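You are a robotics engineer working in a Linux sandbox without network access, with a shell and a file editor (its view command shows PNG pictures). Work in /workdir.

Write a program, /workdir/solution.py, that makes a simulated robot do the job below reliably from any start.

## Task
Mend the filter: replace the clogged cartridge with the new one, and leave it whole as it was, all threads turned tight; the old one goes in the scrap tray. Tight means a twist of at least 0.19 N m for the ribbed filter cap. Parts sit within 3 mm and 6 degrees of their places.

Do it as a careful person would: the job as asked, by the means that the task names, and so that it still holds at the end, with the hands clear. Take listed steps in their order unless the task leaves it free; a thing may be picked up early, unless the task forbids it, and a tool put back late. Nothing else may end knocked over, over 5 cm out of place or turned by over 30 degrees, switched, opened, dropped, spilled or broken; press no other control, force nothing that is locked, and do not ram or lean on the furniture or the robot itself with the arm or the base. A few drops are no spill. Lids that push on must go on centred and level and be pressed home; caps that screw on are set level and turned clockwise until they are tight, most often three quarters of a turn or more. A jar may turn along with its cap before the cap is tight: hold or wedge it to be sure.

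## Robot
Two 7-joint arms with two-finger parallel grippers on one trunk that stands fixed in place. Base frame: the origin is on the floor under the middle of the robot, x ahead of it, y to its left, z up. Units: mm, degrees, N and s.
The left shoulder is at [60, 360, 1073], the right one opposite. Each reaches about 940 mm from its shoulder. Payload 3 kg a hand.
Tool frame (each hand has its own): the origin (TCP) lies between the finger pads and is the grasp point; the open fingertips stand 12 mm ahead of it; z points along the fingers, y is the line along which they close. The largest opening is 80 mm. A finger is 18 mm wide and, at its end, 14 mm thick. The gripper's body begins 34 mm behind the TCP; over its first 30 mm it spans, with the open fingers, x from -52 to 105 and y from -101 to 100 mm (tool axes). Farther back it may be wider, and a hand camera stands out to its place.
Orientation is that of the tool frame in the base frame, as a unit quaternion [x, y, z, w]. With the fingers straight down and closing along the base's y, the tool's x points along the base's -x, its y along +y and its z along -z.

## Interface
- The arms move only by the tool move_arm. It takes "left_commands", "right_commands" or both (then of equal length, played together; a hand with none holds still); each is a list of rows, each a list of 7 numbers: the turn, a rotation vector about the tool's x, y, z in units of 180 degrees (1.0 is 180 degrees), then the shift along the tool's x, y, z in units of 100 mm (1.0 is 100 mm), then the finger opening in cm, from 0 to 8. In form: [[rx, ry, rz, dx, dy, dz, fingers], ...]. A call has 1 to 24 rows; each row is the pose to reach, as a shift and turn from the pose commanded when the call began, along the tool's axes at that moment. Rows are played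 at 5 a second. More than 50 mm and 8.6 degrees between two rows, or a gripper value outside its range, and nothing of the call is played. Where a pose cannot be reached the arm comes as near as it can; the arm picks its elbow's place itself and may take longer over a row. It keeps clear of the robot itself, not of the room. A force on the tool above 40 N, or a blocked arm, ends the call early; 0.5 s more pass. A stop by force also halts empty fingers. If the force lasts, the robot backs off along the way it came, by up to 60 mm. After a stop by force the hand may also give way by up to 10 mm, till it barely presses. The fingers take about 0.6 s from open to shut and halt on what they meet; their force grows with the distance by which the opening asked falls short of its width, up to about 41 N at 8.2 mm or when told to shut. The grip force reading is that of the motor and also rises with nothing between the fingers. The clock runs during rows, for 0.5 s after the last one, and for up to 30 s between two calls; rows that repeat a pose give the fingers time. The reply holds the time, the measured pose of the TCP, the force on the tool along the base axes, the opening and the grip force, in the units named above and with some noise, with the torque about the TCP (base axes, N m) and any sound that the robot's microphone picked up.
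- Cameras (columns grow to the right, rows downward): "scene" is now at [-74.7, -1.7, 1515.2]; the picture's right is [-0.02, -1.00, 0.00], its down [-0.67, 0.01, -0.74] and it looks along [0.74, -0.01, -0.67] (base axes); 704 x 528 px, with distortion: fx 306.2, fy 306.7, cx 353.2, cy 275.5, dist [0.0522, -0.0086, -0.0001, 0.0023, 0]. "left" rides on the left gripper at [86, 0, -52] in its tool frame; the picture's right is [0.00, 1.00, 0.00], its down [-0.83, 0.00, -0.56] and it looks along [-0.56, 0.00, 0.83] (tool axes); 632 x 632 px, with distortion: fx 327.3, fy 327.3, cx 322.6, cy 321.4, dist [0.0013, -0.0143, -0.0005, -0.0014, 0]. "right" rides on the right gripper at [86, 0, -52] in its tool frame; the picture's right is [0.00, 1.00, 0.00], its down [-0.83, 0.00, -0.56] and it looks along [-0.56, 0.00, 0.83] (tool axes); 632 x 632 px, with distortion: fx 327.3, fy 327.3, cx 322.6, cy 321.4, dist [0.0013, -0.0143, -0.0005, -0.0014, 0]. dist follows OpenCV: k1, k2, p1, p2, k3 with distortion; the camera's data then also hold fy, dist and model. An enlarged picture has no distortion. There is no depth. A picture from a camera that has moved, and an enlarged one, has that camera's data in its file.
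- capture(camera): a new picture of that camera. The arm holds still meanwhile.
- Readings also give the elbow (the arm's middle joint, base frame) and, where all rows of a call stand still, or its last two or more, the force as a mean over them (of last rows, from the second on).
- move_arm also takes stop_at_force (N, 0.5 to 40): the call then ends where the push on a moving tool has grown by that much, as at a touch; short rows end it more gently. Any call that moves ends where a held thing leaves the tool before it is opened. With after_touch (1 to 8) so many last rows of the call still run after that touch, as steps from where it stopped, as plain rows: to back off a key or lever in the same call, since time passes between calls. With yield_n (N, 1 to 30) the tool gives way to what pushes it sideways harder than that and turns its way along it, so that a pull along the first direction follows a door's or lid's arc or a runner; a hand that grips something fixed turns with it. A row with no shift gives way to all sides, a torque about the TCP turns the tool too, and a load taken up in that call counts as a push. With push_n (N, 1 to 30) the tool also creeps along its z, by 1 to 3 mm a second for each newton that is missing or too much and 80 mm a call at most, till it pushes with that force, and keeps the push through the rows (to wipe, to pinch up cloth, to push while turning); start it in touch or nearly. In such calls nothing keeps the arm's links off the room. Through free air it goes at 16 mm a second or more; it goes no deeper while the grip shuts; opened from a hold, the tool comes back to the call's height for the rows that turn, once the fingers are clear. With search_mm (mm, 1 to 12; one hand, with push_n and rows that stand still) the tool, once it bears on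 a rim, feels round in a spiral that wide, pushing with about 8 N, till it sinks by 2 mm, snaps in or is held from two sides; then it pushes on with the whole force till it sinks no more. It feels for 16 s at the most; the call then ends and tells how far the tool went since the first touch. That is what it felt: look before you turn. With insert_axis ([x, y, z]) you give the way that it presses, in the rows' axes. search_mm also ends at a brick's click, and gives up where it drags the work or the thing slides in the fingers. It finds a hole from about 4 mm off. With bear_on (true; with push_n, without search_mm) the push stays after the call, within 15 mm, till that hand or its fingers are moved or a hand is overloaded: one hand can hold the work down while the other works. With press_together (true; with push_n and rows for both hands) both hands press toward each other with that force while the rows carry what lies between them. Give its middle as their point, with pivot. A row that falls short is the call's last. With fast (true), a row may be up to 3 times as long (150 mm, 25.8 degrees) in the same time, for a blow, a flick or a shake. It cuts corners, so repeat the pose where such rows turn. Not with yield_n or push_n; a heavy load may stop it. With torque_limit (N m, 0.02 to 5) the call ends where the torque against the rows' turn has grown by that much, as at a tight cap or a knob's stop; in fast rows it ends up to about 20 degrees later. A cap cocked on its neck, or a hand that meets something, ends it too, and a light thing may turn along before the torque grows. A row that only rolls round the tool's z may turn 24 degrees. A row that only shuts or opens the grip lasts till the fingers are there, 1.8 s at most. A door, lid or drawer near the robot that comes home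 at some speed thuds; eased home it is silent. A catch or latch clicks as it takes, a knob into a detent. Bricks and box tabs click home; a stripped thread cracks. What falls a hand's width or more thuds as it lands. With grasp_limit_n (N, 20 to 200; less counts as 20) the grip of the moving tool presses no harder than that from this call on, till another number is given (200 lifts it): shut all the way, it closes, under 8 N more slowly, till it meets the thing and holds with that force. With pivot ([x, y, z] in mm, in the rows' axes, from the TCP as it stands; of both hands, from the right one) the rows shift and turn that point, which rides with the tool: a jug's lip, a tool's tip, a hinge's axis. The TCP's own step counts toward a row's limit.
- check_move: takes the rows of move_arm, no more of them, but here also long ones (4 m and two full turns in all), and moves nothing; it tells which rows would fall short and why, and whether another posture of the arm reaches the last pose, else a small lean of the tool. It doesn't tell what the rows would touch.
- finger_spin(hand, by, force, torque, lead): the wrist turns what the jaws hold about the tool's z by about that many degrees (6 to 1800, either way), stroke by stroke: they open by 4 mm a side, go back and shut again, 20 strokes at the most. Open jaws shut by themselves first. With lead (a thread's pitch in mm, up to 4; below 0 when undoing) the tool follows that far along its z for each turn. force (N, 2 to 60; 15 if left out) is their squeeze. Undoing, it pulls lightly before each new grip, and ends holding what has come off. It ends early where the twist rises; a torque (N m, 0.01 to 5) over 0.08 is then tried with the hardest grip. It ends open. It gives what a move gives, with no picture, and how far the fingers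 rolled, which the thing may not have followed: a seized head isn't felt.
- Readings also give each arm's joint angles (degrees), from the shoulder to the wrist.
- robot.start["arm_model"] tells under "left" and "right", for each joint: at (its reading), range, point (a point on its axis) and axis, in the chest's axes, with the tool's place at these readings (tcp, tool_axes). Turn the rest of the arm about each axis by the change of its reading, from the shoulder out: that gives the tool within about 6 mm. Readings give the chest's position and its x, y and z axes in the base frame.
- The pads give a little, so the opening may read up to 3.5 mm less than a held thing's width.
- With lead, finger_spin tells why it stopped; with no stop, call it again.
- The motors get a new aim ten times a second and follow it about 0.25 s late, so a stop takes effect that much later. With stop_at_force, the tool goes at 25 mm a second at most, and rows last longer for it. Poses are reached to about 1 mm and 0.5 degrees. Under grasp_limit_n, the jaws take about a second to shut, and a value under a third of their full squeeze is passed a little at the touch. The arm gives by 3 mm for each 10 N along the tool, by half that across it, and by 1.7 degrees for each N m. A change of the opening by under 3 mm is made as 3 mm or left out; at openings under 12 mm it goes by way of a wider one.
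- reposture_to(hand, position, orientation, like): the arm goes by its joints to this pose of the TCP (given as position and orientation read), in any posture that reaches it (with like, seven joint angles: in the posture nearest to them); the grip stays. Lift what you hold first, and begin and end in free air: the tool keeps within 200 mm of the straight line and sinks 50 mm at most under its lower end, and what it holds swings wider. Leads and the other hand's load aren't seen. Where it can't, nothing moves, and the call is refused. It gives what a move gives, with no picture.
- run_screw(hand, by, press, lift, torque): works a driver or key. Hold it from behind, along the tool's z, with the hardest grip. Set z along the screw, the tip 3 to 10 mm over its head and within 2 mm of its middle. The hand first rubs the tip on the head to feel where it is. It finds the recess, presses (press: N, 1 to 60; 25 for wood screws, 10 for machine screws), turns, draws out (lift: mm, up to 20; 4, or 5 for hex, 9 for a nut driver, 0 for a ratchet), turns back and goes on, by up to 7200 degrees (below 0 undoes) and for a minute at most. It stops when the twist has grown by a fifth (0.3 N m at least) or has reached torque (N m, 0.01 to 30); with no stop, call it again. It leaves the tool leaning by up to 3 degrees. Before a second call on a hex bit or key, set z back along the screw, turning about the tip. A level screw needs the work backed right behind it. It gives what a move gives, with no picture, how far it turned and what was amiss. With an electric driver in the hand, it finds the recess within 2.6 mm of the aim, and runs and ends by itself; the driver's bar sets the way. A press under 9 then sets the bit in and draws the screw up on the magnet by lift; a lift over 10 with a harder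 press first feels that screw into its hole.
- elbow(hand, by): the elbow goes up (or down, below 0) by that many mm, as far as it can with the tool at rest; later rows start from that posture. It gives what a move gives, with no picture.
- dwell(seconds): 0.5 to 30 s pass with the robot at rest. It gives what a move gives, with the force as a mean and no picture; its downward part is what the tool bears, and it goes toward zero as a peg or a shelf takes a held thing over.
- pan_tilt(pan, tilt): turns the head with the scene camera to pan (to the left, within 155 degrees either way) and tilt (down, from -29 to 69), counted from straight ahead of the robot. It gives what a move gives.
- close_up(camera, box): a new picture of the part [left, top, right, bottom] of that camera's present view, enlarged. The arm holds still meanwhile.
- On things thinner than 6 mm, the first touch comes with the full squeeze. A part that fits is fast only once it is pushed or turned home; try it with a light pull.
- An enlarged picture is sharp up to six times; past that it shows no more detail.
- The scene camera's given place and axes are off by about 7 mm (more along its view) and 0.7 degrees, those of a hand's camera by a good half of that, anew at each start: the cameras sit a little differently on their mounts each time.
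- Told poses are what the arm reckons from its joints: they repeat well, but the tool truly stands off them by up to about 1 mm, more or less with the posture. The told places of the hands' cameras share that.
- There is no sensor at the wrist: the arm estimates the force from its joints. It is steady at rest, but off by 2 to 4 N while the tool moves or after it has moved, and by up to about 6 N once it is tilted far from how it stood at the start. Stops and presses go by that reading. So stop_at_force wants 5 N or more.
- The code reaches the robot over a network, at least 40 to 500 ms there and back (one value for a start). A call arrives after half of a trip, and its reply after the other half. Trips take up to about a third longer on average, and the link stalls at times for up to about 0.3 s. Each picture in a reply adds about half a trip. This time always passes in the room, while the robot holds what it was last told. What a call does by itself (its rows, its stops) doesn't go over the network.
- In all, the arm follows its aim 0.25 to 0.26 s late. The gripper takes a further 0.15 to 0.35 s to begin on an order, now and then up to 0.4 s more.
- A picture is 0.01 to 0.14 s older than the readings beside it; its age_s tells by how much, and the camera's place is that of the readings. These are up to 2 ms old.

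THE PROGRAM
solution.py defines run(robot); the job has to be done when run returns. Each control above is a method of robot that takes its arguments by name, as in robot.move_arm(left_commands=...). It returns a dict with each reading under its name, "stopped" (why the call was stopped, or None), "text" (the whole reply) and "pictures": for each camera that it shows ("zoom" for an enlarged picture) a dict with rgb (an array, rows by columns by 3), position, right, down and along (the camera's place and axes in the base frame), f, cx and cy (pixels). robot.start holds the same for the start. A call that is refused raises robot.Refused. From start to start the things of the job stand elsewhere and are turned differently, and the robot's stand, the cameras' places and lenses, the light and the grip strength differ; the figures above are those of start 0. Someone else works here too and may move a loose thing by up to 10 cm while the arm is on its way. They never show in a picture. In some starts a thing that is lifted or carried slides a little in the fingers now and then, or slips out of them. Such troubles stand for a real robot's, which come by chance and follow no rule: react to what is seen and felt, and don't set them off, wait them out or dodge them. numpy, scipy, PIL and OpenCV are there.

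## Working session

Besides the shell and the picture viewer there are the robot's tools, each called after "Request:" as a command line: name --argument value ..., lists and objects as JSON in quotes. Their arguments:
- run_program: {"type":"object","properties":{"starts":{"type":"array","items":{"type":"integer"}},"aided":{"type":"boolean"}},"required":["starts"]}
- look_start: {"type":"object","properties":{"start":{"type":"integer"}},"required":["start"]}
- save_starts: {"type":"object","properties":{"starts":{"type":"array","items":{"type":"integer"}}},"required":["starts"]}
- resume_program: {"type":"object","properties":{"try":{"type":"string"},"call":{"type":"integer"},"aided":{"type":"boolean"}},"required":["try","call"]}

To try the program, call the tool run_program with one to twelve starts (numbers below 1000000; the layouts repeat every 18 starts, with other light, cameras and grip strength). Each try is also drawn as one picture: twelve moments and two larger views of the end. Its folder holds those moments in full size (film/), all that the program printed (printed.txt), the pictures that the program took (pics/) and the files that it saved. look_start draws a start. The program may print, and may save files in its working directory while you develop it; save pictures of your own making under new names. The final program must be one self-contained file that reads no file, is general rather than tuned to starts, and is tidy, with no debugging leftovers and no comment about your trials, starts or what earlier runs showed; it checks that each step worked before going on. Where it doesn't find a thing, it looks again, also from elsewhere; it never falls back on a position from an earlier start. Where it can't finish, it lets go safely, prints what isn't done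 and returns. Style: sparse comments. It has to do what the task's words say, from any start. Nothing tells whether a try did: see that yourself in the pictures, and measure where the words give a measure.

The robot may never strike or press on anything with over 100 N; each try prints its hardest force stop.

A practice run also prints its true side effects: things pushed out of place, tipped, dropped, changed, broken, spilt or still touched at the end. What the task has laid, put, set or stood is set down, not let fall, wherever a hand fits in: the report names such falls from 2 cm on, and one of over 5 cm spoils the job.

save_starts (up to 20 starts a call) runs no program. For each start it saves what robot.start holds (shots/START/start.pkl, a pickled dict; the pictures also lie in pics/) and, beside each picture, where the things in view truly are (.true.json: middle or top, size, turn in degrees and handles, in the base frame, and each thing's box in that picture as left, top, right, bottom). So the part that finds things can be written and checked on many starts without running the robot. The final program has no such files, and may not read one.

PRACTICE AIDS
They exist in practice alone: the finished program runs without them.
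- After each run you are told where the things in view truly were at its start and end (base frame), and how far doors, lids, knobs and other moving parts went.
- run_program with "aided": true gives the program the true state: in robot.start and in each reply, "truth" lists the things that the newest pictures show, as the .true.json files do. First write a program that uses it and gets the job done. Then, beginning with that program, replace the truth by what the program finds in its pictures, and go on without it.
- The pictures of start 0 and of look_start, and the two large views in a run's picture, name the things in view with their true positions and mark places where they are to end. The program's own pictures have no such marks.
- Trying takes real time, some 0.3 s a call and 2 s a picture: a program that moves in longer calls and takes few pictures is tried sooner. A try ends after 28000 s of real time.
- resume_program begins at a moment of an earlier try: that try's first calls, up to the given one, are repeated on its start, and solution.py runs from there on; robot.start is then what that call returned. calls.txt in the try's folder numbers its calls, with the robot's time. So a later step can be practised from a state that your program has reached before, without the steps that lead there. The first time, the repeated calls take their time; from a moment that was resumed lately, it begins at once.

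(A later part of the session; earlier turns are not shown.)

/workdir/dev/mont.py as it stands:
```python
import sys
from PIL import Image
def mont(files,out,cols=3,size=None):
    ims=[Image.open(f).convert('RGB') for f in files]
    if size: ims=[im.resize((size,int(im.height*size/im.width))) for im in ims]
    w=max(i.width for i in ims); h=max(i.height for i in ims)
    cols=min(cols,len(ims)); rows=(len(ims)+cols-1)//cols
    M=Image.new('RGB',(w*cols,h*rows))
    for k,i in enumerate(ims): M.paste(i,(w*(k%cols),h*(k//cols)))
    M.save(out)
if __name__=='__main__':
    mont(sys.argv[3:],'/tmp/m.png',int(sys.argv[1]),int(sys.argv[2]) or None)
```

```bash
cd /workdir && cat dev/c_vision.py
```

```text
# ---------------------------------------------------------------- vision

Edges = namedtuple("Edges", "points normals colours outer")


def sample(image, pixels):
    flat = np.float32(pixels).reshape(-1, pixels.shape[-2], 2)
    values = cv2.remap(image, flat, None, cv2.INTER_LINEAR, borderMode=cv2.BORDER_REPLICATE)
    return values.reshape(pixels.shape[:-1] + image.shape[2:])


class Camera:
    """What is learnt about a camera: how it sits on its mount, and the table's colour in it."""

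    def __init__(self, name):
        self.name = name
        self.error = np.zeros(6)
        self.table_colour = None


class View:
    """A picture with its geometry and colour classes. jaws: pose and opening of its hand."""

    def __init__(self, camera, picture, jaws=None):
        self.camera, self.jaws = camera, jaws
        self.told_eye = np.array(picture["position"], float)
        self.told_axes = np.column_stack([picture[k] for k in ("right", "down", "along")])
        self.f = np.array([picture["f"], picture.get("fy", picture["f"])])
        self.centre = np.array([picture["cx"], picture["cy"]])
        self.dist = picture.get("dist", np.zeros(5))
        rgb = np.float32(picture["rgb"])
        self.size = np.array(rgb.shape[1::-1])
        self.tone = np.sqrt(rgb + 4) * 16
        self.blurred = {}
        smooth = cv2.GaussianBlur(rgb, (0, 0), 0.9) + 4
        u, v = (np.log(smooth[..., k] / smooth[..., 1]) for k in (0, 2))
        greenish = (u < -0.12) & (v < -0.1)
        if camera.table_colour is None or greenish.mean() > 0.1:
            camera.table_colour = np.median(smooth[greenish], 0)
        red, green, blue = camera.table_colour
        u, v = u - math.log(red / green) - 0.24, v - math.log(blue / green) - 0.14
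        light = smooth.max(2) / green
        is_blue = ramp(v - u, 0.22, 0.38) * ramp(v, 0.05, 0.2)
        grey = ramp(u, -0.18, -0.1) * ramp(u, 0.35, 0.2) * ramp(v, -0.35, -0.2) * (1 - is_blue)
        self.classes = np.float32(np.dstack([
            is_blue,
            grey * ramp(light, 0.4, 0.6),
            ramp(u, 0.12, 0.28) * ramp(v + 0.45 * u, 0.05, -0.1),
            grey * ramp(light, 0.8, 0.6),
            ramp(u, 0.6, 0.8) * ramp(v, -0.55, -0.4),
            ramp(u, -0.1, -0.16) * ramp(v, 0.05, -0.03)]))

    def pose(self, error=None):
        error = self.camera.error if error is None else error
        return self.told_eye + self.told_axes @ error[:3], self.told_axes @ turn(error[3:])

    @property
    def eye(self):
        return self.pose()[0]

    def project(self, points, error=None):
        eye, axes = self.pose(error)
        c = (points - eye) @ axes
        x, y = (np.clip(c[..., k] / np.maximum(c[..., 2], 1), -1.6, 1.6) for k in (0, 1))
        k1, k2, p1, p2, k3 = self.dist
        r2 = x * x + y * y
        radial = 1 + r2 * (k1 + r2 * (k2 + r2 * k3))
        return np.stack([x * radial + 2 * p1 * x * y + p2 * (r2 + 2 * x * x),
                         y * radial + 2 * p2 * x * y + p1 * (r2 + 2 * y * y)], -1) * self.f + self.centre

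    def shows(self, pixels):
        return ((pixels > 2) & (pixels < self.size - 3)).all(-1)

    def scale(self, point):
        """Pixels to the mm at that point."""
        eye, axes = self.pose()
        return self.f[0] / max((point - eye) @ axes[:, 2], 30)

    def soft(self, sigma):
        sigma = round(max(sigma, 0.6), 1)
        if sigma not in self.blurred:
            self.blurred[sigma] = cv2.GaussianBlur(self.tone, (0, 0), sigma)
        return self.blurred[sigma]

    def in_hand(self, points):
        position, axes, opening = self.jaws
        x, y, z = np.moveaxis((points - position) @ axes, -1, 0)
        y = np.abs(y) - opening / 2
        finger = (abs(x) < 11) & (z < 13) & (y > 0.5) & (y < 17 + 0.8 * np.maximum(-z - 5, 0))
        return finger | ((z < -33) & (abs(x) < 35) & (y < 70))

    def edges(self, part, others=(), spacing=2.5):
        """The part's edges that can be seen here; normals of outer ones point away from it."""
        eye = self.eye
        points, tangents, colours = part.edges(eye, spacing)
        rays = unit(eye - points)
        steps = np.arange(1.0, 125, 1.5)[:, None]
        ahead = points[:, None] + steps * rays[:, None]
        hidden = part.contains(ahead).any(1)
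        for other in others:
            hidden |= other.contains(ahead).any(1)
        if self.jaws:
            hidden |= self.in_hand(ahead[:, ::2][:, :25]).any(1)
        points, tangents, colours, rays = (a[~hidden] for a in (points, tangents, colours, rays))
        normals = unit(np.cross(tangents, rays))
        line = np.arange(-110, 110, 2.0)[:, None] * rays[:, None]
        plus, minus = (part.contains((points + s * normals)[:, None] + line).any(1) for s in (2, -2))
        normals[plus] *= -1
        return Edges(points, normals, colours, plus != minus)

    def across(self, edges):
        at = self.project(edges.points)
        return at, unit(self.project(edges.points + 0.1 * edges.normals) - at)

    def match(self, edges, shifts, reach):
        """For each shift of the part, how well its outline parts its colour from another."""
        edges = Edges(*(a[edges.outer] for a in edges))
        if len(edges.points) < 8:
            return np.zeros(len(shifts))
        gap = max(reach * self.scale(edges.points.mean(0)), 1.2)
        step = gap * self.across(edges)[1]
        at = self.project(edges.points + shifts[:, None])
        image = self.soft(gap / 2.5)
        contrast = norm(sample(image, at + step) - sample(image, at - step), axis=-1)
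        inside, outside = (self.classes[p[..., 1], p[..., 0], edges.colours] for p in
                           (np.clip(at + s * step + 0.5, 0, self.size - 1).astype(int) for s in (-1, 1)))
        seen = self.shows(at)
        merit = inside * np.maximum(contrast / (contrast + 25), 0.8 * (1 - outside)) * seen
        return merit.sum(1) / np.maximum(seen.sum(1), 0.7 * seen.shape[1])

    def trace(self, edges, reach):
        """The picture's own edges within reach: their pixels, directions and weights."""
        at, normals = self.across(edges)
        if not len(at):
            return at, normals, np.zeros(0)
        width = max(reach * self.scale(edges.points.mean(0)), 1.5)
        offsets = np.linspace(-width, width, 21)
        gap = max(width / 6, 0.7)
        pixels = at[:, None] + offsets[:, None] * normals[:, None]
        along = gap * 1.5 * normals[:, None, ::-1] * [1, -1]
        image = self.soft(gap * 0.8)
        change = sum(sample(image, pixels + k * along + gap * normals[:, None])
                     - sample(image, pixels + k * along - gap * normals[:, None]) for k in (-1, 0, 1))
        strength = norm(change, axis=-1) / 3
        peaks = (strength[:, 1:-1] > strength[:, :-2]) & (strength[:, 1:-1] >= strength[:, 2:])
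        best = np.argmax(peaks * strength[:, 1:-1] * np.exp(-(offsets[1:-1] / width) ** 2), 1) + 1
        rows = np.arange(len(at))
        a, b, c = (strength[rows, best + k] for k in (-1, 0, 1))
        found = offsets[best] + np.clip((a - c) / (2 * np.minimum(a - 2 * b + c, -1e-6)), -0.5, 0.5) * width / 10
        weights = peaks.any(1) * self.shows(at) * ramp(b, 3, 18)
        return at + found[:, None] * normals, normals, weights


def moved(part, change):
    rotation = turn(frame(part.axis)[:, :2] @ change[3:5])
    axis = rotation @ part.axis
    return Part(part.shape, part.middle + change[:3] - axis * part.shape.height / 2, axis), rotation


def fit(views, part, others=(), give=(10, 10, 10, 5, 5), reaches=(3, 2, 1, 0.7), camera=None):
    """Lays the part on the pictures' edges. give: how far its place (mm) and lean (degrees)
    may be off. With camera, that camera's mounting error is found as well."""
    spread = np.r_[give, (4, 4, 4, 0.5, 0.5, 0.5) if camera else ()]
    first, x = part, np.r_[np.zeros(5), camera.error if camera else ()]
    for reach in reaches:
        traces = []
        for view in views:
            edges = view.edges(part, others)
            local = (edges.points - part.middle) @ moved(first, x)[1]
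            traces.append((view, local, view.scale(part.middle), *view.trace(edges, reach)))
        weights = np.concatenate([t[-1] for t in traces])

        def misses(x):
            now, rotation = moved(first, x)
            return np.concatenate([
                ((view.project(local @ rotation.T + now.middle, x[5:] if view.camera is camera else None)
                  - found) * normals).sum(1) / scale for view, local, scale, found, normals, _ in traces])

        for _ in range(4):
            miss = misses(x)
            slopes = np.column_stack([(misses(x + 0.01 * e) - miss) / 0.01 for e in np.eye(len(x))])
            w = weights / (1 + (miss / (0.35 * reach)) ** 2) / reach ** 2
            x = x - np.linalg.solve(slopes.T * w @ slopes + np.diag(spread ** -2.0),
                                    slopes.T * w @ miss + x / spread ** 2)
        part = moved(first, x)[0]
        if camera:
            camera.error = x[5:]
    return part


def merit(view, part, others=(), reach=1.2):
    return view.match(view.edges(part, others), np.zeros((1, 3)), reach)[0]


def slide(views, part, span, others=(), directions=np.eye(3)[:2]):
    """The part shifted by up to span along the directions to where it matches best."""
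    while span > 2.5:
        line = np.linspace(-span, span, 17)
        shifts = np.array(list(itertools.product(line, repeat=len(directions)))) @ directions
        scores = sum(view.match(view.edges(part, others, 4), shifts, max(span / 8, 1.5)) for view in views)
        part = part._replace(foot=part.foot + shifts[np.argmax(scores - 1e-4 * norm(shifts, axis=1))])
        span /= 4
    return part
```

```bash
cd /workdir && cat dev/d_arm.py dev/e_world.py
```

```text
# ---------------------------------------------------------------- arms

class Arm:
    def __init__(self, robot, side):
        self.robot, self.side = robot, side
        self.model = {k: np.array(v, float) for k, v in robot.start["arm_model"][side].items()}
        self.chest = np.array(robot.start["chest position"], float)
        self.shoulder = self.chest + self.model["point"][0]
        self.camera = Camera(side)
        self.opening = 80.0
        self.held = None
        self.read(robot.start)

    def read(self, reply):
        self.position, self.joints, self.torque, self.width, quaternion = (
            np.array(reply[f"{self.side}_{k}"], float)
            for k in ("position", "joint angles", "ft_torque", "grip_width", "orientation"))
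        self.axes = Rotation.from_quat(quaternion).as_matrix()
        return reply

    def bearing(self, point):
        x, y = (point - self.shoulder)[:2]
        return math.degrees(math.atan2(y, x))

    def solve(self, position, axes):
        """Joint angles for a tool pose, or None where it is not comfortably within reach."""
        m = self.model
        if norm(position - 207 * axes[:, 2] - self.shoulder) > 800:
            return None
        q = m["at"].copy()
        for _ in range(40):
            rotation, shift, columns = np.eye(3), self.chest, []
            for axis, point, step in zip(m["axis"], m["point"], turn(unit(m["axis"]) * (q - m["at"])[:, None])):
                columns.append((rotation @ axis, rotation @ point + shift))
                rotation, shift = rotation @ step, shift + rotation @ (point - step @ point)
            tool = rotation @ m["tcp"] + shift
            twist = Rotation.from_matrix(axes @ m["tool_axes"] @ rotation.T).as_rotvec()
            miss = np.r_[position - tool, 250 * twist]
            if norm(miss) < 0.5:
                break
            spins, points = np.array(columns).transpose(1, 0, 2)
            jacobian = np.hstack([np.cross(spins, tool - points), 250 * spins]).T * [1, 1, 0.3, 1, 1, 1, 1]
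            step = np.degrees(jacobian.T @ np.linalg.solve(jacobian @ jacobian.T + 100 * np.eye(6), miss))
            step *= [1, 1, 0.3, 1, 1, 1, 1]
            q += step * min(1, 25 / abs(step).max())
        low, high = m["range"].T
        q[6] = (q[6] - low[6] + 16) % 360 + low[6] - 16
        margin = np.array([8, 8, 8, 6, 8, 8, 25])
        return q if norm(miss) < 0.5 and q[3] > 40 and ((q > low + margin) & (q < high - margin)).all() else None

    def play(self, steps, **options):
        """steps: (rotation vector, shift) in the tool's axes. Returns why it stopped, if it did."""
        rows = [[*map(float, np.r_[np.divide(w, 180), np.divide(d, 100)]), self.opening / 10] for w, d in steps]
        reply = self.read(self.robot.move_arm(**{self.side + "_commands": rows}, **options))
        if self.held and self.width < self.held_width - 6:
            self.held = None
            raise Trouble("it slipped out of the fingers")
        if "out of reach" in reply["text"]:
            raise Trouble(f"the {self.side} arm fell short")
        return reply["stopped"]

    def wait(self, rows=2):
        self.play([(0 * UP, 0 * UP)] * rows)

    def jaws(self, opening):
        if opening > 0:
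            self.held = None
        self.opening = float(min(opening, 80))
        self.wait()

    def way(self, position, axes):
        """The swing and the roll to those axes; the roll goes the way that the wrist allows."""
        relative = self.axes.T @ axes
        lean = swing(UP, relative[:, 2])
        roll = Rotation.from_matrix(turn(-lean) @ relative).as_rotvec(degrees=True)[2]
        goal = self.solve(position, axes) if abs(roll) > 25 else None
        if goal is not None:
            roll += 360 * round((goal[6] - self.joints[6] - roll) / 360)
        return lean, roll

    def move(self, position, axes=None, step=30.0, **options):
        axes = self.axes if axes is None else axes
        while True:
            shift = (position - self.position) @ self.axes
            lean, roll = self.way(position, axes)
            rows = max(norm(shift) / step, math.hypot(norm(lean), roll) / 6)
            share = min(1.0, 18 / max(rows, 1), 120 / max(abs(roll), 1))
            t = np.linspace(0, 1, math.ceil(rows * share * 1.2) + 1 + (rows < 1))[1:]
            t = share * (t - np.sin(2 * np.pi * t) / 25)
            steps = [(Rotation.from_matrix(turn(lean * k) @ turn(UP * roll * k)).as_rotvec(degrees=True), shift * k)
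                     for k in t]
            stopped = self.play(steps + steps[-1:] * 2, **options)
            if stopped and not options:
                raise Trouble(f"the {self.side} arm was stopped")
            if stopped or share == 1:
                return stopped

    def settle(self, position, axes=None, within=0.4):
        for _ in range(3):
            self.move(position, axes)
            if norm(position - self.position) < within:
                break

    def feel_down(self, distance, force=6.0, step=4.0):
        """Lowers the tool till it touches; tells whether it did."""
        return bool(self.move(self.position - UP * distance, step=step, stop_at_force=force))

    def roll(self, degrees, advance=0.0, rate=18.0, **options):
        t = np.linspace(0, 1, math.ceil(abs(degrees) / rate) + 1)[1:]
        return self.play([(UP * degrees * k, UP * advance * k) for k in np.r_[t, 1]], **options)

    def twist(self):
        """The torque about the tool's z with which the held thing resists, at rest."""
        readings = []
        for _ in range(2):
            self.read(self.robot.dwell(seconds=0.8))
            readings.append(-self.torque @ self.axes[:, 2])
        return np.mean(readings)

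    @property
    def load(self):
        return Part(self.held.shape, self.position + self.axes @ self.held.foot, self.axes @ self.held.axis)

    def hold(self, part):
        self.held = Part(part.shape, (part.foot - self.position) @ self.axes, part.axis @ self.axes)

    def pose_for(self, part, axes):
        """The tool pose, close to those axes, that brings the held part to that place."""
        axes = turn(swing(axes @ self.held.axis, part.axis)) @ axes
        return part.foot - axes @ self.held.foot, axes

    def look(self):
        picture = self.robot.capture(camera=self.side)["pictures"][self.side]
        return View(self.camera, picture, (self.position, self.axes, self.width))


# ---------------------------------------------------------------- the bench

SEAT, STOPPER_SEAT, CAP_SEAT = 43.0, 100.0, 109.0
THREAD, PITCH = 9.0, 3.0
TRAY = np.array([100.0, 75.0, 35.0])
CARD = np.array([134.0, 210.0, 265.0])
CELL = 5.0
GRID = np.stack(np.meshgrid(np.arange(250, 1300, CELL), np.arange(-900, 900, CELL), indexing="ij"), -1)
REST_LEANS = {NEW: (0, 90), OLD: (0, 90), CAP: (0, 90, 180), STOPPER: (0, 37, 120, 180)}
Slab = namedtuple("Slab", "origin axes")


def resting(shape, place, floor, lean=0.0, heading=0.0):
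    """The shape with its middle over that place, lying on the floor at that lean."""
    axis = turn(UP * heading) @ turn([0, lean, 0]) @ UP
    r, h = shape.corners.T
    lowest = (h * axis[2] - r * norm(axis[:2])).min()
    return Part(shape, np.r_[place[:2] - axis[:2] * shape.height / 2, floor - lowest], axis)


def from_cylinder(points, foot, axis, radius, height):
    h = (points - foot) @ axis
    r = norm(points - foot - h[..., None] * axis, axis=-1)
    return from_box(np.stack([r - radius, abs(h - height / 2) - height / 2], -1))


def from_box(beyond):
    return norm(np.maximum(beyond, 0), axis=-1) + np.minimum(beyond.max(-1), 0)


def finger_points(opening):
    return np.array([(x, s * (opening / 2 + y + (0.8 * max(-z - 5, 0) if y else 0)), z) for s in (-1, 1)
                     for x in (-9, 0, 9) for y in (0, 7, 14) for z in (12, 4, -4, -12, -22, -32)])


PALM = np.array([(x, y, z) for x in np.linspace(-52, 105, 12) for z in (-34, -50, -66, -85)
                 for y in np.linspace(-1, 1, 15) * np.interp(x, [35, 105], [101, 26])]
                + [(65 * math.cos(a), 65 * math.sin(a), z) for a in np.arange(0, 6.2, 0.5)
                   for z in (-120, -160, -200, -240)])


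class Bench:
    """Where things were last seen, and the room they leave."""

    def __init__(self):
        self.level = 740.0
        self.top = self.free = self.tray = self.card = None
        self.parts = {}

    def chart(self, view):
        pixels = view.project(np.dstack([GRID, np.full(GRID.shape[:2], self.level)]))
        green = np.uint8((sample(view.classes[..., GREEN].copy(), pixels) > 0.4) & view.shows(pixels))
        green = cv2.morphologyEx(cv2.medianBlur(green, 3), cv2.MORPH_OPEN, np.ones((3, 3), np.uint8))
        outline = max(cv2.findContours(green, cv2.RETR_EXTERNAL, cv2.CHAIN_APPROX_SIMPLE)[0], key=cv2.contourArea)
        top = cv2.fillConvexPoly(0 * green, cv2.convexHull(outline), 1)
        self.top, self.free = (cv2.distanceTransform(m, cv2.DIST_L2, 5) * CELL for m in (top, green & top))

    def inland(self, points):
        """How far from the table's edge those points are."""
        i, j = (np.clip((points[..., k] - GRID[0, 0, k]) / CELL + 0.5, 0, GRID.shape[k] - 1).astype(int)
                for k in (0, 1))
        return self.top[i, j]

    def find_tray(self, view):
        floor = np.dstack([GRID, np.full(GRID.shape[:2], self.level + TRAY[2] * 0.7)])
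        pixels = view.project(floor)
        red = (sample(view.classes[..., RED].copy(), pixels) > 0.5) & view.shows(pixels) & (self.top > 0)
        red = cv2.morphologyEx(np.uint8(red), cv2.MORPH_OPEN, np.ones((2, 2), np.uint8))
        if red.sum() * CELL ** 2 < 1.5 * TRAY[0] * TRAY[1]:
            return False
        centre, size, heading = cv2.minAreaRect(np.float32(GRID[red > 0]))
        if abs(np.sort(size)[::-1] / 2 - TRAY[:2] - 4).max() > 16:
            return False
        self.tray = Slab(np.r_[centre, self.level], turn(UP * (heading + 90 * (size[0] < size[1]))))
        return True

    def find_card(self, view):
        t = np.linspace(0, 1, 24)[:, None]
        corners = [CARD * c for c in ([0, -1, 0], [0, 1, 0], [1, 1, 1], [1, -1, 1])]
        sides = [(corners[0], corners[1], -unit(CARD * [1, 0, 1])),
                 (corners[1], corners[2], [0, 1, 0]), (corners[0], corners[3], [0, -1, 0])]
        points = np.vstack([a + t * (b - a) for a, b, _ in sides])
        normals = np.vstack([0 * t + n for _, _, n in sides])
        places = GRID[::3, ::3][self.top[::3, ::3] > 100]
        places, headings, reach = np.c_[places, np.full(len(places), self.level)], np.arange(-45, 46, 5), 14
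        for _ in range(2):
            tried = []
            for heading in headings:
                axes = turn(UP * heading)
                edges = Edges(points @ axes.T + places.mean(0), normals @ axes.T,
                              np.full(len(points), WHITE), np.ones(len(points), bool))
                scores = view.match(edges, places - places.mean(0), reach)
                tried.append((scores.max(), heading, places[scores.argmax()]))
            score, heading, place = max(tried, key=lambda t: t[0])
            places = place + [(x, y, 0) for x in range(-18, 19, 3) for y in range(-18, 19, 3)]
            headings, reach = heading + np.arange(-4, 5), 5
        if score > 0.35:
            self.card = Slab(place, turn(UP * heading))

    def in_tray(self, point, margin=0.0):
        return bool((abs((point - self.tray.origin) @ self.tray.axes)[:2] < TRAY[:2] - margin).all())

    def floor(self, point):
        if self.tray and self.in_tray(point):
            return self.level + 4
        body = self.parts.get(BODY)
        return self.level + (10 if body and norm((point - body.foot)[:2]) < 85 else 0)

    def clearance(self, points, ignore=()):
        """The least distance of the points from the table and from all that stands on it."""
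        gaps = [points[..., 2] - self.level + 4]
        for shape, part in self.parts.items():
            if shape not in ignore:
                gaps.append(from_cylinder(points, part.foot, part.axis, shape.radius, shape.height))
            if shape is BODY:
                gaps.append(from_cylinder(points, part.foot, UP, 62, 38))
                gaps.append(from_cylinder(points, part.foot, UP, 90, 6))
        if self.tray:
            p = (points - self.tray.origin) @ self.tray.axes
            wall = abs(from_box(abs(p[..., :2]) - TRAY[:2] + 2)) - 4
            gaps.append(from_box(np.stack([wall, p[..., 2] - TRAY[2]], -1)))
        if self.card:
            p = (points - self.card.origin) @ self.card.axes
            face = p @ unit(np.array([-CARD[2], 0, CARD[0]]))
            gaps.append(from_box(np.stack([face, abs(p[..., 1]) - CARD[1], p[..., 2] - CARD[2]], -1)) - 5)
        return np.min(gaps, axis=0).min(-1)

    def spot(self, view, shape, leans, near=None, others=(), colour=None):
        """The best matches, as (merit, part), of the shape resting on the table in this view."""
        places = GRID[self.top > 0]
        if near is not None:
            places = places[norm(places - near[:2], axis=1) < 150]
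        colour = shape.pieces[0][0] if colour is None else colour
        tint = view.classes[..., colour].copy()
        hits = []
        for lean in leans:
            span = 1 if lean % 180 == 0 else 180 if shape in (NEW, OLD) else 360
            for heading in np.arange(0, span, 1100 / shape.height):
                part = resting(shape, np.zeros(2), self.level + 2, lean, heading)
                shifts = np.c_[places, np.zeros(len(places))]
                for height in (0.25, 0.8) if shape.height > 120 else (0.3, 0.5, 0.7):
                    pixels = view.project(part.point(height * shape.height) + shifts)
                    i, j = np.clip(pixels + 0.5, 0, view.size - 1).astype(int).T
                    keep = view.shows(pixels) & ((tint[j, i] > 0.3) | (height == 0.25))
                    shifts = shifts[keep]
                squares = shifts[:, 0] // 80 * 100 + shifts[:, 1] // 80
                for square in np.unique(squares):
                    group = shifts[squares == square]
                    here = part._replace(foot=part.foot + group.mean(0))
                    scores = view.match(view.edges(here, spacing=5), group - group.mean(0), 4)
                    hits.append((scores.max(), part._replace(foot=part.foot + group[scores.argmax()])))
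        found = []
        for score, part in sorted(hits, key=lambda h: -h[0]):
            twins = [p for _, p in found if norm(p.middle - part.middle) < 30]
            if score < 0.3 or len(found) >= 6:
                break
            if len(twins) < 3 and all(abs(p.lean - part.lean) > 15 or angle(p.axis, part.axis) > 50 for p in twins):
                lean = 8 if len(leans) > 1 else 0.1
                part = fit([view], part, others, (8, 8, 2, lean, lean), (5, 3, 2))
                found.append((merit(view, part, others, 1.5), part))
        return sorted(found, key=lambda f: -f[0])
```

```bash
cd /workdir && cat dev/tv.py dev/t4.py dev/t2.py dev/xlib.py dev/x1.py; ls shots/0 shots/0/* runs/010_start13 runs/010_start13/pics | head -120
```

```text
import pickle,sys,time
for f in ('a_head','b_shapes','c_vision'): exec(open(f'/workdir/dev/{f}.py').read())
np.set_printoptions(precision=2,suppress=True,linewidth=160)
def overlay(view,rgb,parts,others=(),k=1):
    im=cv2.resize(rgb,None,fx=k,fy=k,interpolation=cv2.INTER_CUBIC).copy()
    for part in parts:
        e=view.edges(part,[o for o in list(others)+list(parts) if o is not part])
        for p,o in zip(view.project(e.points),e.outer):
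            cv2.circle(im,tuple(np.int32(((p+.5)*k-.5)*16)),16,(255,255,0) if o else (255,0,255),-1,cv2.LINE_AA,4)
    return im
def sheet(ims,cols=3,out='/tmp/m.png',size=None):
    if size: ims=[cv2.resize(i,(size,int(size*i.shape[0]/i.shape[1])),interpolation=cv2.INTER_AREA) for i in ims]
    h=max(i.shape[0] for i in ims); w=max(i.shape[1] for i in ims); rows=-(-len(ims)//cols)
    M=np.zeros((h*rows,w*cols,3),np.uint8)
    for k,i in enumerate(ims): M[h*(k//cols):h*(k//cols)+i.shape[0],w*(k%cols):w*(k%cols)+i.shape[1]]=i
    cv2.imwrite(out,M[...,::-1])
def classimg(v):
    return np.uint8(np.clip(v.classes@np.array([[0,0,255],[200,200,200],[200,110,0],[120,0,120],[255,0,0],[0,110,0]]),0,255))
exec(open('/workdir/dev/tv.py').read())
for f in ('d_arm','e_world'): exec(open(f'/workdir/dev/{f}.py').read())
import json
CLOSED=BODY.under(CAP,CAP_SEAT)
for i in range(0,36,int(sys.argv[1])):
    d=pickle.load(open(f'shots/{i}/start.pkl','rb')); T={}
    for c in ('scene','left','right'): T.update({t['name']:t for t in json.load(open(f'shots/{i}/pics/000_{c}.true.json'))['things'] if 'centre' in t})
    v=View(Camera('scene'),d['pictures']['scene']); b=Bench(); t=time.time(); b.chart(v); ok=b.find_tray(v); b.find_card(v); t1=time.time()
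    s=f'{i:2d} tray '+(str((b.tray.origin-T['scrap tray']['centre'])[:2].round()) if ok else 'none')+' card '+(str(b.card.origin[:2])+' %.0f'%np.degrees(np.arctan2(b.card.axes[1,0],b.card.axes[0,0])) if b.card else 'none')
    for sh,n in ((CLOSED,'washer filter body'),(NEW,'cartridge')):
        f=b.spot(v,sh,(0,)); s+=' | '+' '.join('%.2f%s'%(m,(p.foot-T[n]['centre'])[:2].round()) for m,p in f[:2])
    print(s,'%.1f %.1f'%(t1-t,time.time()-t1))
exec(open('/workdir/dev/tv.py').read())
D=pickle.load(open('runs/010_start13/dims.pkl','rb'))
cam=Camera('right')
for d in D:
    if 'p' in d: d['v']=View(cam,d['pic'],(d['p'],d['R'],d['w']))
V=lambda t:[d['v'] for d in D if d['tag']==t]
def dims(name,views,part,others=(),give=(1,1,.5,.3,.3),reach=1.3):
    G={}
    for v in views:
        p=fit([v],part,others,give,reaches=(2,1.5,1))
        e=v.edges(p,others,1.5); at,n=v.across(e); found,_,w=v.trace(e,reach)
        sc=np.array([v.scale(q) for q in e.points]); res=((found-at)*n).sum(1)/sc
        d=e.points-p.foot; h=d@p.axis; er=d-h[:,None]*p.axis; r=norm(er,axis=1); er=unit(er)
        for i in range(len(r)):
            k=(round(r[i],1),round(h[i],1))
            if norm(part.shape.corners-k,axis=1).min()>.06: k=(round(r[i]*2)/2,-1)
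            G.setdefault(k,[]).append((e.normals[i]@er[i],e.normals[i]@p.axis,res[i],w[i]))
        print('   ',p.foot,round(p.lean,1),end='')
    print('\n',name)
    for k,L in sorted(G.items(),key=lambda t:t[0][::-1]):
        L=np.array(L); x=np.zeros(2)
        if len(L)<10: continue
        for it in range(10):
            w=L[:,3]/(1+((L[:,:2]@x-L[:,2])/.2)**2); A=L[:,:2]; x=np.linalg.solve(A.T*w@A+.3*np.eye(2),A.T*w@L[:,2])
        print('  ',np.array(k),'n',len(L),'w %.2f'%L[:,3].mean(),'inl %.2f'%(w.sum()/len(L)),'dr,dh',x)
F=BODY.under(CAP,109)
f=fit(V('cap')+V('capz'),Part(F,np.array([686,8,740.]),UP),give=(10,10,10,.01,.01),reaches=(6,5,4,3,2,1,.7),camera=cam); print(f.foot,cam.error)
dims('filter',V('capz'),f)
b=fit(V('bodyz'),f._replace(shape=BODY),give=(3,3,3,.01,.01)); print(b.foot)
dims('body',V('bodyz'),b)
o=Part(OLD,b.point(43),UP); o=fit(V('oldz'),o,[b],give=(3,3,.1,2,2)); print(o.foot,o.lean)
dims('old',V('oldz'),o,[b])
s=Part(STOPPER,o.point(100),UP); s=fit(V('stopperz'),s,[b,o],give=(3,3,1,2,2)); print(s.foot,s.lean)
dims('stopper',V('stopperz'),s,[b,o])
n=Part(NEW,np.array([647,-194,740.]),UP)
dims('new',V('newz'),n)
import numpy as np, math
from scipy.spatial.transform import Rotation as Rot
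DOWN=np.diag([-1.,1.,-1.])
def Rz(a): return Rot.from_euler('z',a,degrees=True).as_matrix()
def Ry(a): return Rot.from_euler('y',a,degrees=True).as_matrix()
def ori(yaw,tilt=0): return Rz(yaw)@Ry(-tilt)@DOWN
class Hand:
    def __init__(s,robot,side):
        s.robot,s.side=robot,side; s.read(robot.start); s.grip=s.width/10
    def read(s,r):
        s.r=r; k=s.side+'_'
        s.p=np.array(r[k+'position']); s.R=Rot.from_quat(r[k+'orientation']).as_matrix()
        s.width=r[k+'grip_width']; s.F=np.array(r[k+'wrist_force']); s.T=np.array(r[k+'ft_torque']); s.q=r[k+'joint angles']; s.gf=r[k+'grip_force']
        return r
    def show(s,tag=''):
        r=s.r
        extra={k:v for k,v in r.items() if not k.startswith(('left_','right_','chest','head','text','truth','pictures','clock','stopped'))}
        yaw=math.degrees(math.atan2(-s.R[0,1],s.R[1,1]))
        print(tag,s.side,'t',r['clock'],'p',s.p,'yaw %.1f'%yaw,'z',s.R[:,2].round(3),'w',s.width,'gf',s.gf,'F',s.F,r.get(s.side+'_mean force'),'T',s.T,'q',s.q,'stop',r['stopped'],extra)
    def rows(s,rows,**kw):
        return s.read(s.robot.move_arm(**{s.side+'_commands':[[float(x) for x in r] for r in rows]},**kw))
    def go(s,p=None,R=None,grip=None,step=40,turn=8,hold=0,**kw):
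        p=s.p if p is None else np.array(p,float); R=s.R if R is None else R
        if grip is not None: s.grip=grip
        while True:
            d=s.R.T@(p-s.p); w=Rot.from_matrix(s.R.T@R).as_rotvec(degrees=True)
            n=max(1,math.ceil(np.linalg.norm(d)/step),math.ceil(np.linalg.norm(w)/turn))
            m=min(n,24-hold)
            rows=[[*(w/180*i/n),*(d/100*i/n),s.grip] for i in range(1,m+1)]
            r=s.rows(rows+[rows[-1]]*hold,**kw)
            if m==n or r['stopped']: return r
    def jaws(s,g,**kw):
        s.grip=g
        return s.rows([[0,0,0,0,0,0,g]]*2,**kw)
    def roll(s,deg,dz=0,per=12,**kw):
        n=min(24,math.ceil(abs(deg)/per))
        return s.rows([[0,0,deg/180*i/n,0,0,dz/100*i/n,s.grip] for i in range(1,n+1)],**kw)
def truth(r,name):
    for t in r.get('truth',[]):
        if t['name']==name and 'centre' in t: return t
def showtruth(r):
    for t in r.get('truth',[]):
        if 'centre' in t: print('   ',t['name'],t['centre'],t['size'],t['yaw'],t['tilt'],t['foot_top_z'])
def brief(h,tag=''):
    r=h.r; yaw=math.degrees(math.atan2(-h.R[0,1],h.R[1,1]))
    extra={k:v for k,v in r.items() if not k.startswith(('left','right_','right joints','chest','head','text','truth','pictures','clock','stopped'))}
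    print(tag,h.p,'yaw %.0f'%yaw,'w',h.width,'gf',h.gf,'F',h.F,'Tz',h.T[2],(r['stopped'] or '')[:70],extra or '')
S,O,N,C,B='cartridge stopper','clogged cartridge','cartridge','ribbed filter cap','washer filter body'
import pickle
def run(robot):
    h=Hand(robot,'right'); L=Hand(robot,'left'); D=[]
    def snap(tag,at=None,size=100):
        r=robot.capture(camera='right'); p=r['pictures']['right']
        D.append(dict(tag=tag,pic=p,p=h.p,R=h.R,w=h.width,truth=r['truth']))
        if at is not None:
            c=np.array([p['right'],p['down'],p['along']])@(np.array(at)-p['position']); u,v=p['f']*c[:2]/c[2]+[p['cx'],p['cy']]; s=min(300,size/2*p['f']/c[2])
            u,v=np.clip([u,v],s,631-s)
            z=robot.close_up(camera='right',box=[int(u-s),int(v-s),int(u+s),int(v+s)])
            D.append(dict(tag=tag+'z',pic=z['pictures']['zoom'],p=h.p,R=h.R,w=h.width,truth=r['truth']))
    def around(tag,c,top,size,mid):
        for yaw,tilt,dz in ((-30,0,40),(50,0,70),(130,0,40),(25,30,40),(25,55,30)):
            R=ori(yaw,tilt); h.go(np.r_[c,top]-R[:,2]*dz,R,hold=3); snap(tag,[*c,mid],size)
    c=np.array(truth(robot.start,B)['centre'][:2]); n=np.array(truth(robot.start,N)['centre'][:2])
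    L.go([420,340,1120],hold=2); h.go([420,-340,1120],hold=2)
    r=robot.capture(camera='scene'); D.append(dict(tag='scene',pic=r['pictures']['scene'],truth=r['truth']))
    r=robot.close_up(camera='scene',box=[260,130,500,330]); D.append(dict(tag='scenez',pic=r['pictures']['zoom'],truth=r['truth']))
    h.go([*c,1000],ori(0),hold=1)
    around('cap',c,915,130,870)
    h.go([*c,1000],ori(0),hold=1); h.go([*c,897],ori(-20),hold=2); z=897
    for k in range(8):
        h.jaws(0); h.roll(-150,-1.25,per=20); z+=1.25
        if k==7: break
        h.jaws(7); h.roll(150,0,per=22); h.go([*c,z],ori(-20),hold=1)
    h.go([*c,975],hold=1); h.go([*c,975],ori(20),hold=2); snap('capheld',[*c,960],100)
    k=n+[-40,-130]; h.go([*k,975],ori(0),hold=1); h.go([*k,810],hold=1); h.go([*k,775],step=4,stop_at_force=5); h.jaws(8); h.go([*k,850],hold=2); snap('capfree',[*k,775])
    h.go([*k,960],hold=1); h.go([*c,960],ori(20),hold=1)
    around('stopper',c,905,100,875)
    h.go([*c,960],ori(25),hold=1); h.go([*c,908],grip=4,hold=2); h.jaws(0); h.go([*c,935],hold=2); snap('stopperheld',[*c,910],80)
    h.go([*n,935],ori(10),hold=2); snap('new',[*n,800],140); h.go([*n,885],hold=2); snap('plug',[*n,860],70)
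    h.go([*n,860],step=2,stop_at_force=5); h.jaws(5); h.go([*n,960],hold=1); h.go([*c,960],ori(25),hold=1)
    around('old',c,891,100,865)
    h.go([*c,960],ori(25),hold=1); h.go([*c,882],hold=2); h.jaws(0); h.go([*c,985],hold=2); snap('oldheld',[*c,920],150)
    o=c+[-130,70]; h.go([*o,985],hold=1); h.go([*o,860],hold=1); h.go([*o,820],step=4,stop_at_force=5); h.jaws(6); h.go([*o,960],hold=1); h.go([*c,960],ori(25),hold=1)
    around('body',c,875,150,830)
    pickle.dump(D,open('dims.pkl','wb'))
shots/0/start.pkl

runs/010_start13:
calls.txt
dims.pkl
film
film.png
pics
printed.txt
solution.py

runs/010_start13/pics:
000_left.json
000_left.png
000_right.json
000_right.png
000_scene.json
000_scene.png
003_scene.json
003_scene.png
004_zoom.json
004_zoom.png
008_right.json
008_right.png
009_zoom.json
009_zoom.png
011_right.json
011_right.png
012_zoom.json
012_zoom.png
015_right.json
015_right.png
016_zoom.json
016_zoom.png
018_right.json
018_right.png
019_zoom.json
019_zoom.png
022_right.json
022_right.png
023_zoom.json
023_zoom.png
076_right.json
076_right.png
077_zoom.json
077_zoom.png
085_right.json
085_right.png
086_zoom.json
086_zoom.png
091_right.json
091_right.png
092_zoom.json
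092_zoom.png
095_right.json
095_right.png
096_zoom.json
096_zoom.png
098_right.json
098_right.png
099_zoom.json
099_zoom.png
102_right.json
102_right.png
103_zoom.json
103_zoom.png
105_right.json
105_right.png
106_zoom.json
106_zoom.png
112_right.json
112_right.png
113_zoom.json
113_zoom.png
115_right.json
115_right.png
116_zoom.json
116_zoom.png
118_right.json
118_right.png
119_zoom.json
119_zoom.png
127_right.json
127_right.png
128_zoom.json
128_zoom.png
130_right.json
130_right.png
131_zoom.json
131_zoom.png
133_right.json
133_right.png
134_zoom.json
134_zoom.png
137_right.json
137_right.png
138_zoom.json
138_zoom.png
140_right.json
140_right.png
141_zoom.json
141_zoom.png
147_right.json
147_right.png
148_zoom.json
148_zoom.png
157_right.json
157_right.png
158_zoom.json
158_zoom.png
160_right.json
160_right.png
161_zoom.json
161_zoom.png
163_right.json
163_right.png
164_zoom.json
164_zoom.png
167_right.json
167_right.png
```

View /workdir/start0/pics/000_scene.png

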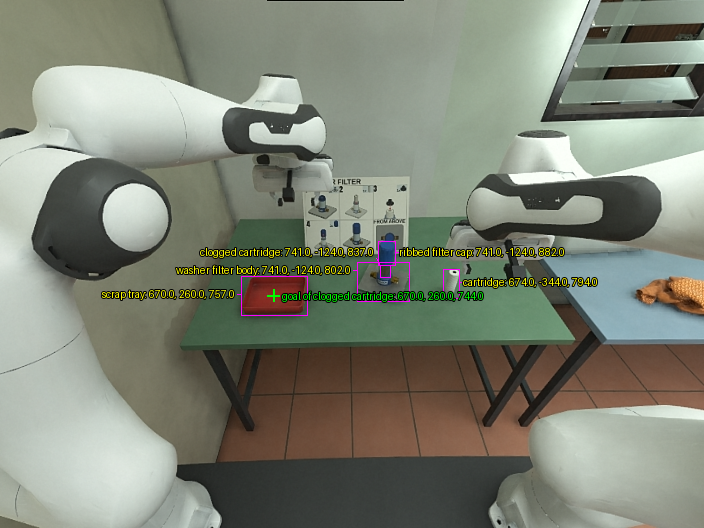

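View /workdir/runs/010_start13/film.png

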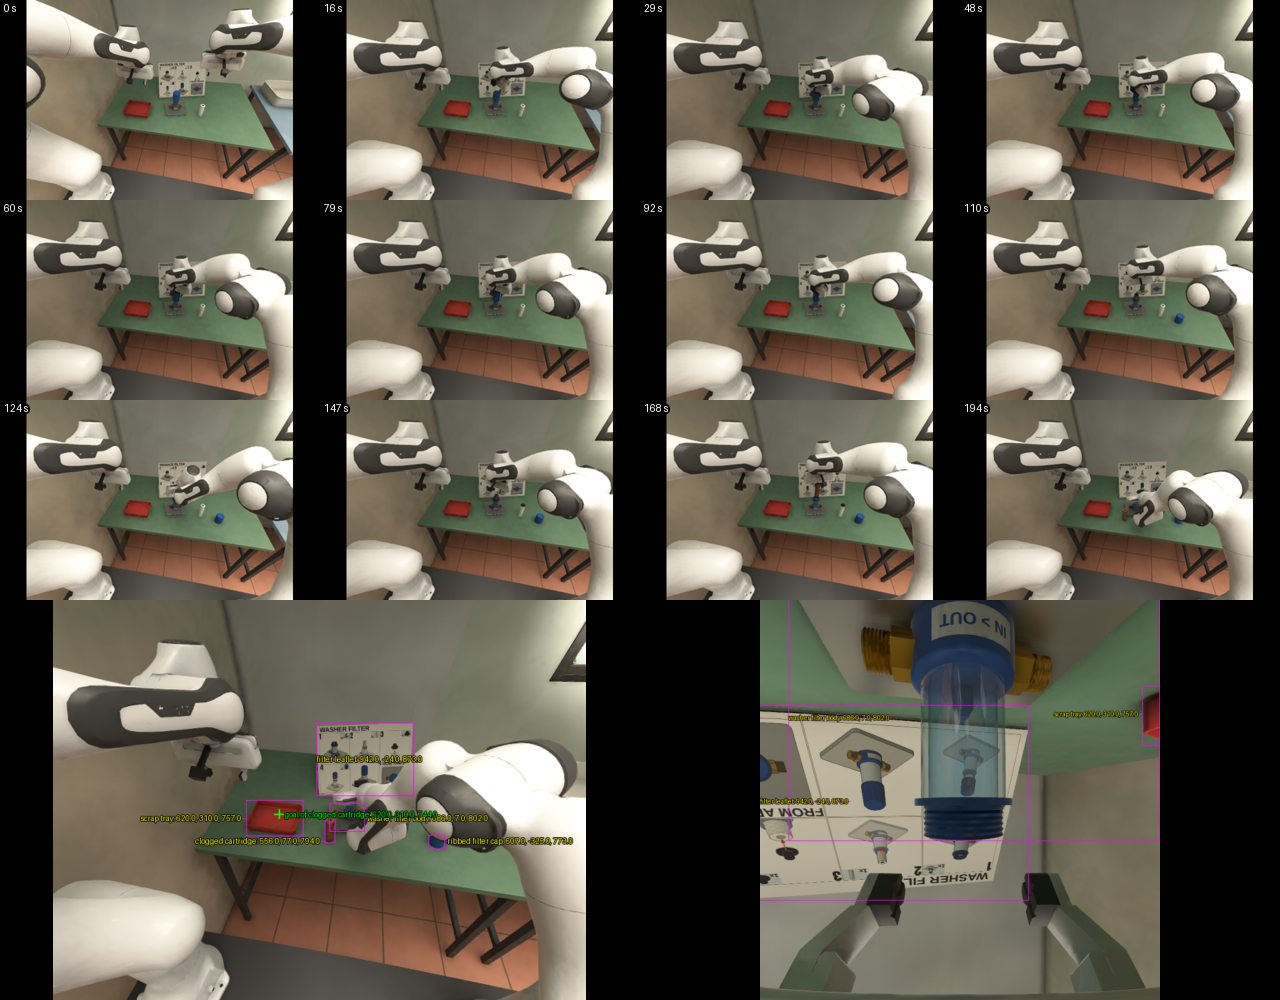

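```bash
cd /workdir && ls runs/002_start1/pics runs/003_start1/pics | grep png; cat runs/010_start13/printed.txt | head -50; cat shots/0/pics/000_scene.true.json | head -80
```

```text
000_left.png
000_right.png
000_scene.png
001_zoom.png
002_zoom.png
003_zoom.png
004_zoom.png
000_left.png
000_right.png
000_scene.png
003_right.png
006_right.png
008_right.png
011_right.png
017_scene.png
023_scene.png
029_scene.png
030_right.png
{"time_s": 0.0, "things": [{"name": "washer filter body", "centre": [741.0, -124.0, 802.0], "size": [160.0, 150.0, 125.0], "yaw": -112.0, "tilt": 0, "foot_top_z": [740.0, 865.0], "box": [357, 262, 409, 301]}, {"name": "cartridge", "centre": [674.0, -344.0, 794.0], "size": [34.0, 34.0, 108.0], "yaw": -13.0, "tilt": 0, "foot_top_z": [740.0, 848.0], "box": [443, 269, 459, 298]}, {"name": "ribbed filter cap", "centre": [741.0, -124.0, 882.0], "size": [54.0, 54.0, 66.0], "yaw": -112.0, "tilt": 0, "foot_top_z": [849.0, 915.0], "box": [378, 241, 395, 265]}, {"name": "clogged cartridge", "centre": [741.0, -124.0, 837.0], "size": [34.0, 34.0, 108.0], "yaw": -112.0, "tilt": 0, "foot_top_z": [783.0, 891.0], "box": [380, 265, 390, 277]}, {"name": "scrap tray", "top": [670.0, 260.0, 744.0], "size": [194.0, 144.0], "yaw": -90.0}, {"name": "scrap tray", "centre": [670.0, 260.0, 757.0], "size": [200.0, 150.0, 35.0], "yaw": -90.0, "tilt": 0, "foot_top_z": [740.0, 775.0], "box": [241, 276, 307, 315]}]}
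```

```bash
cd /workdir && python3 dev/mont.py 2 600 runs/002_start1/pics/00[1-4]_zoom.png
```

```text
(no output)
```

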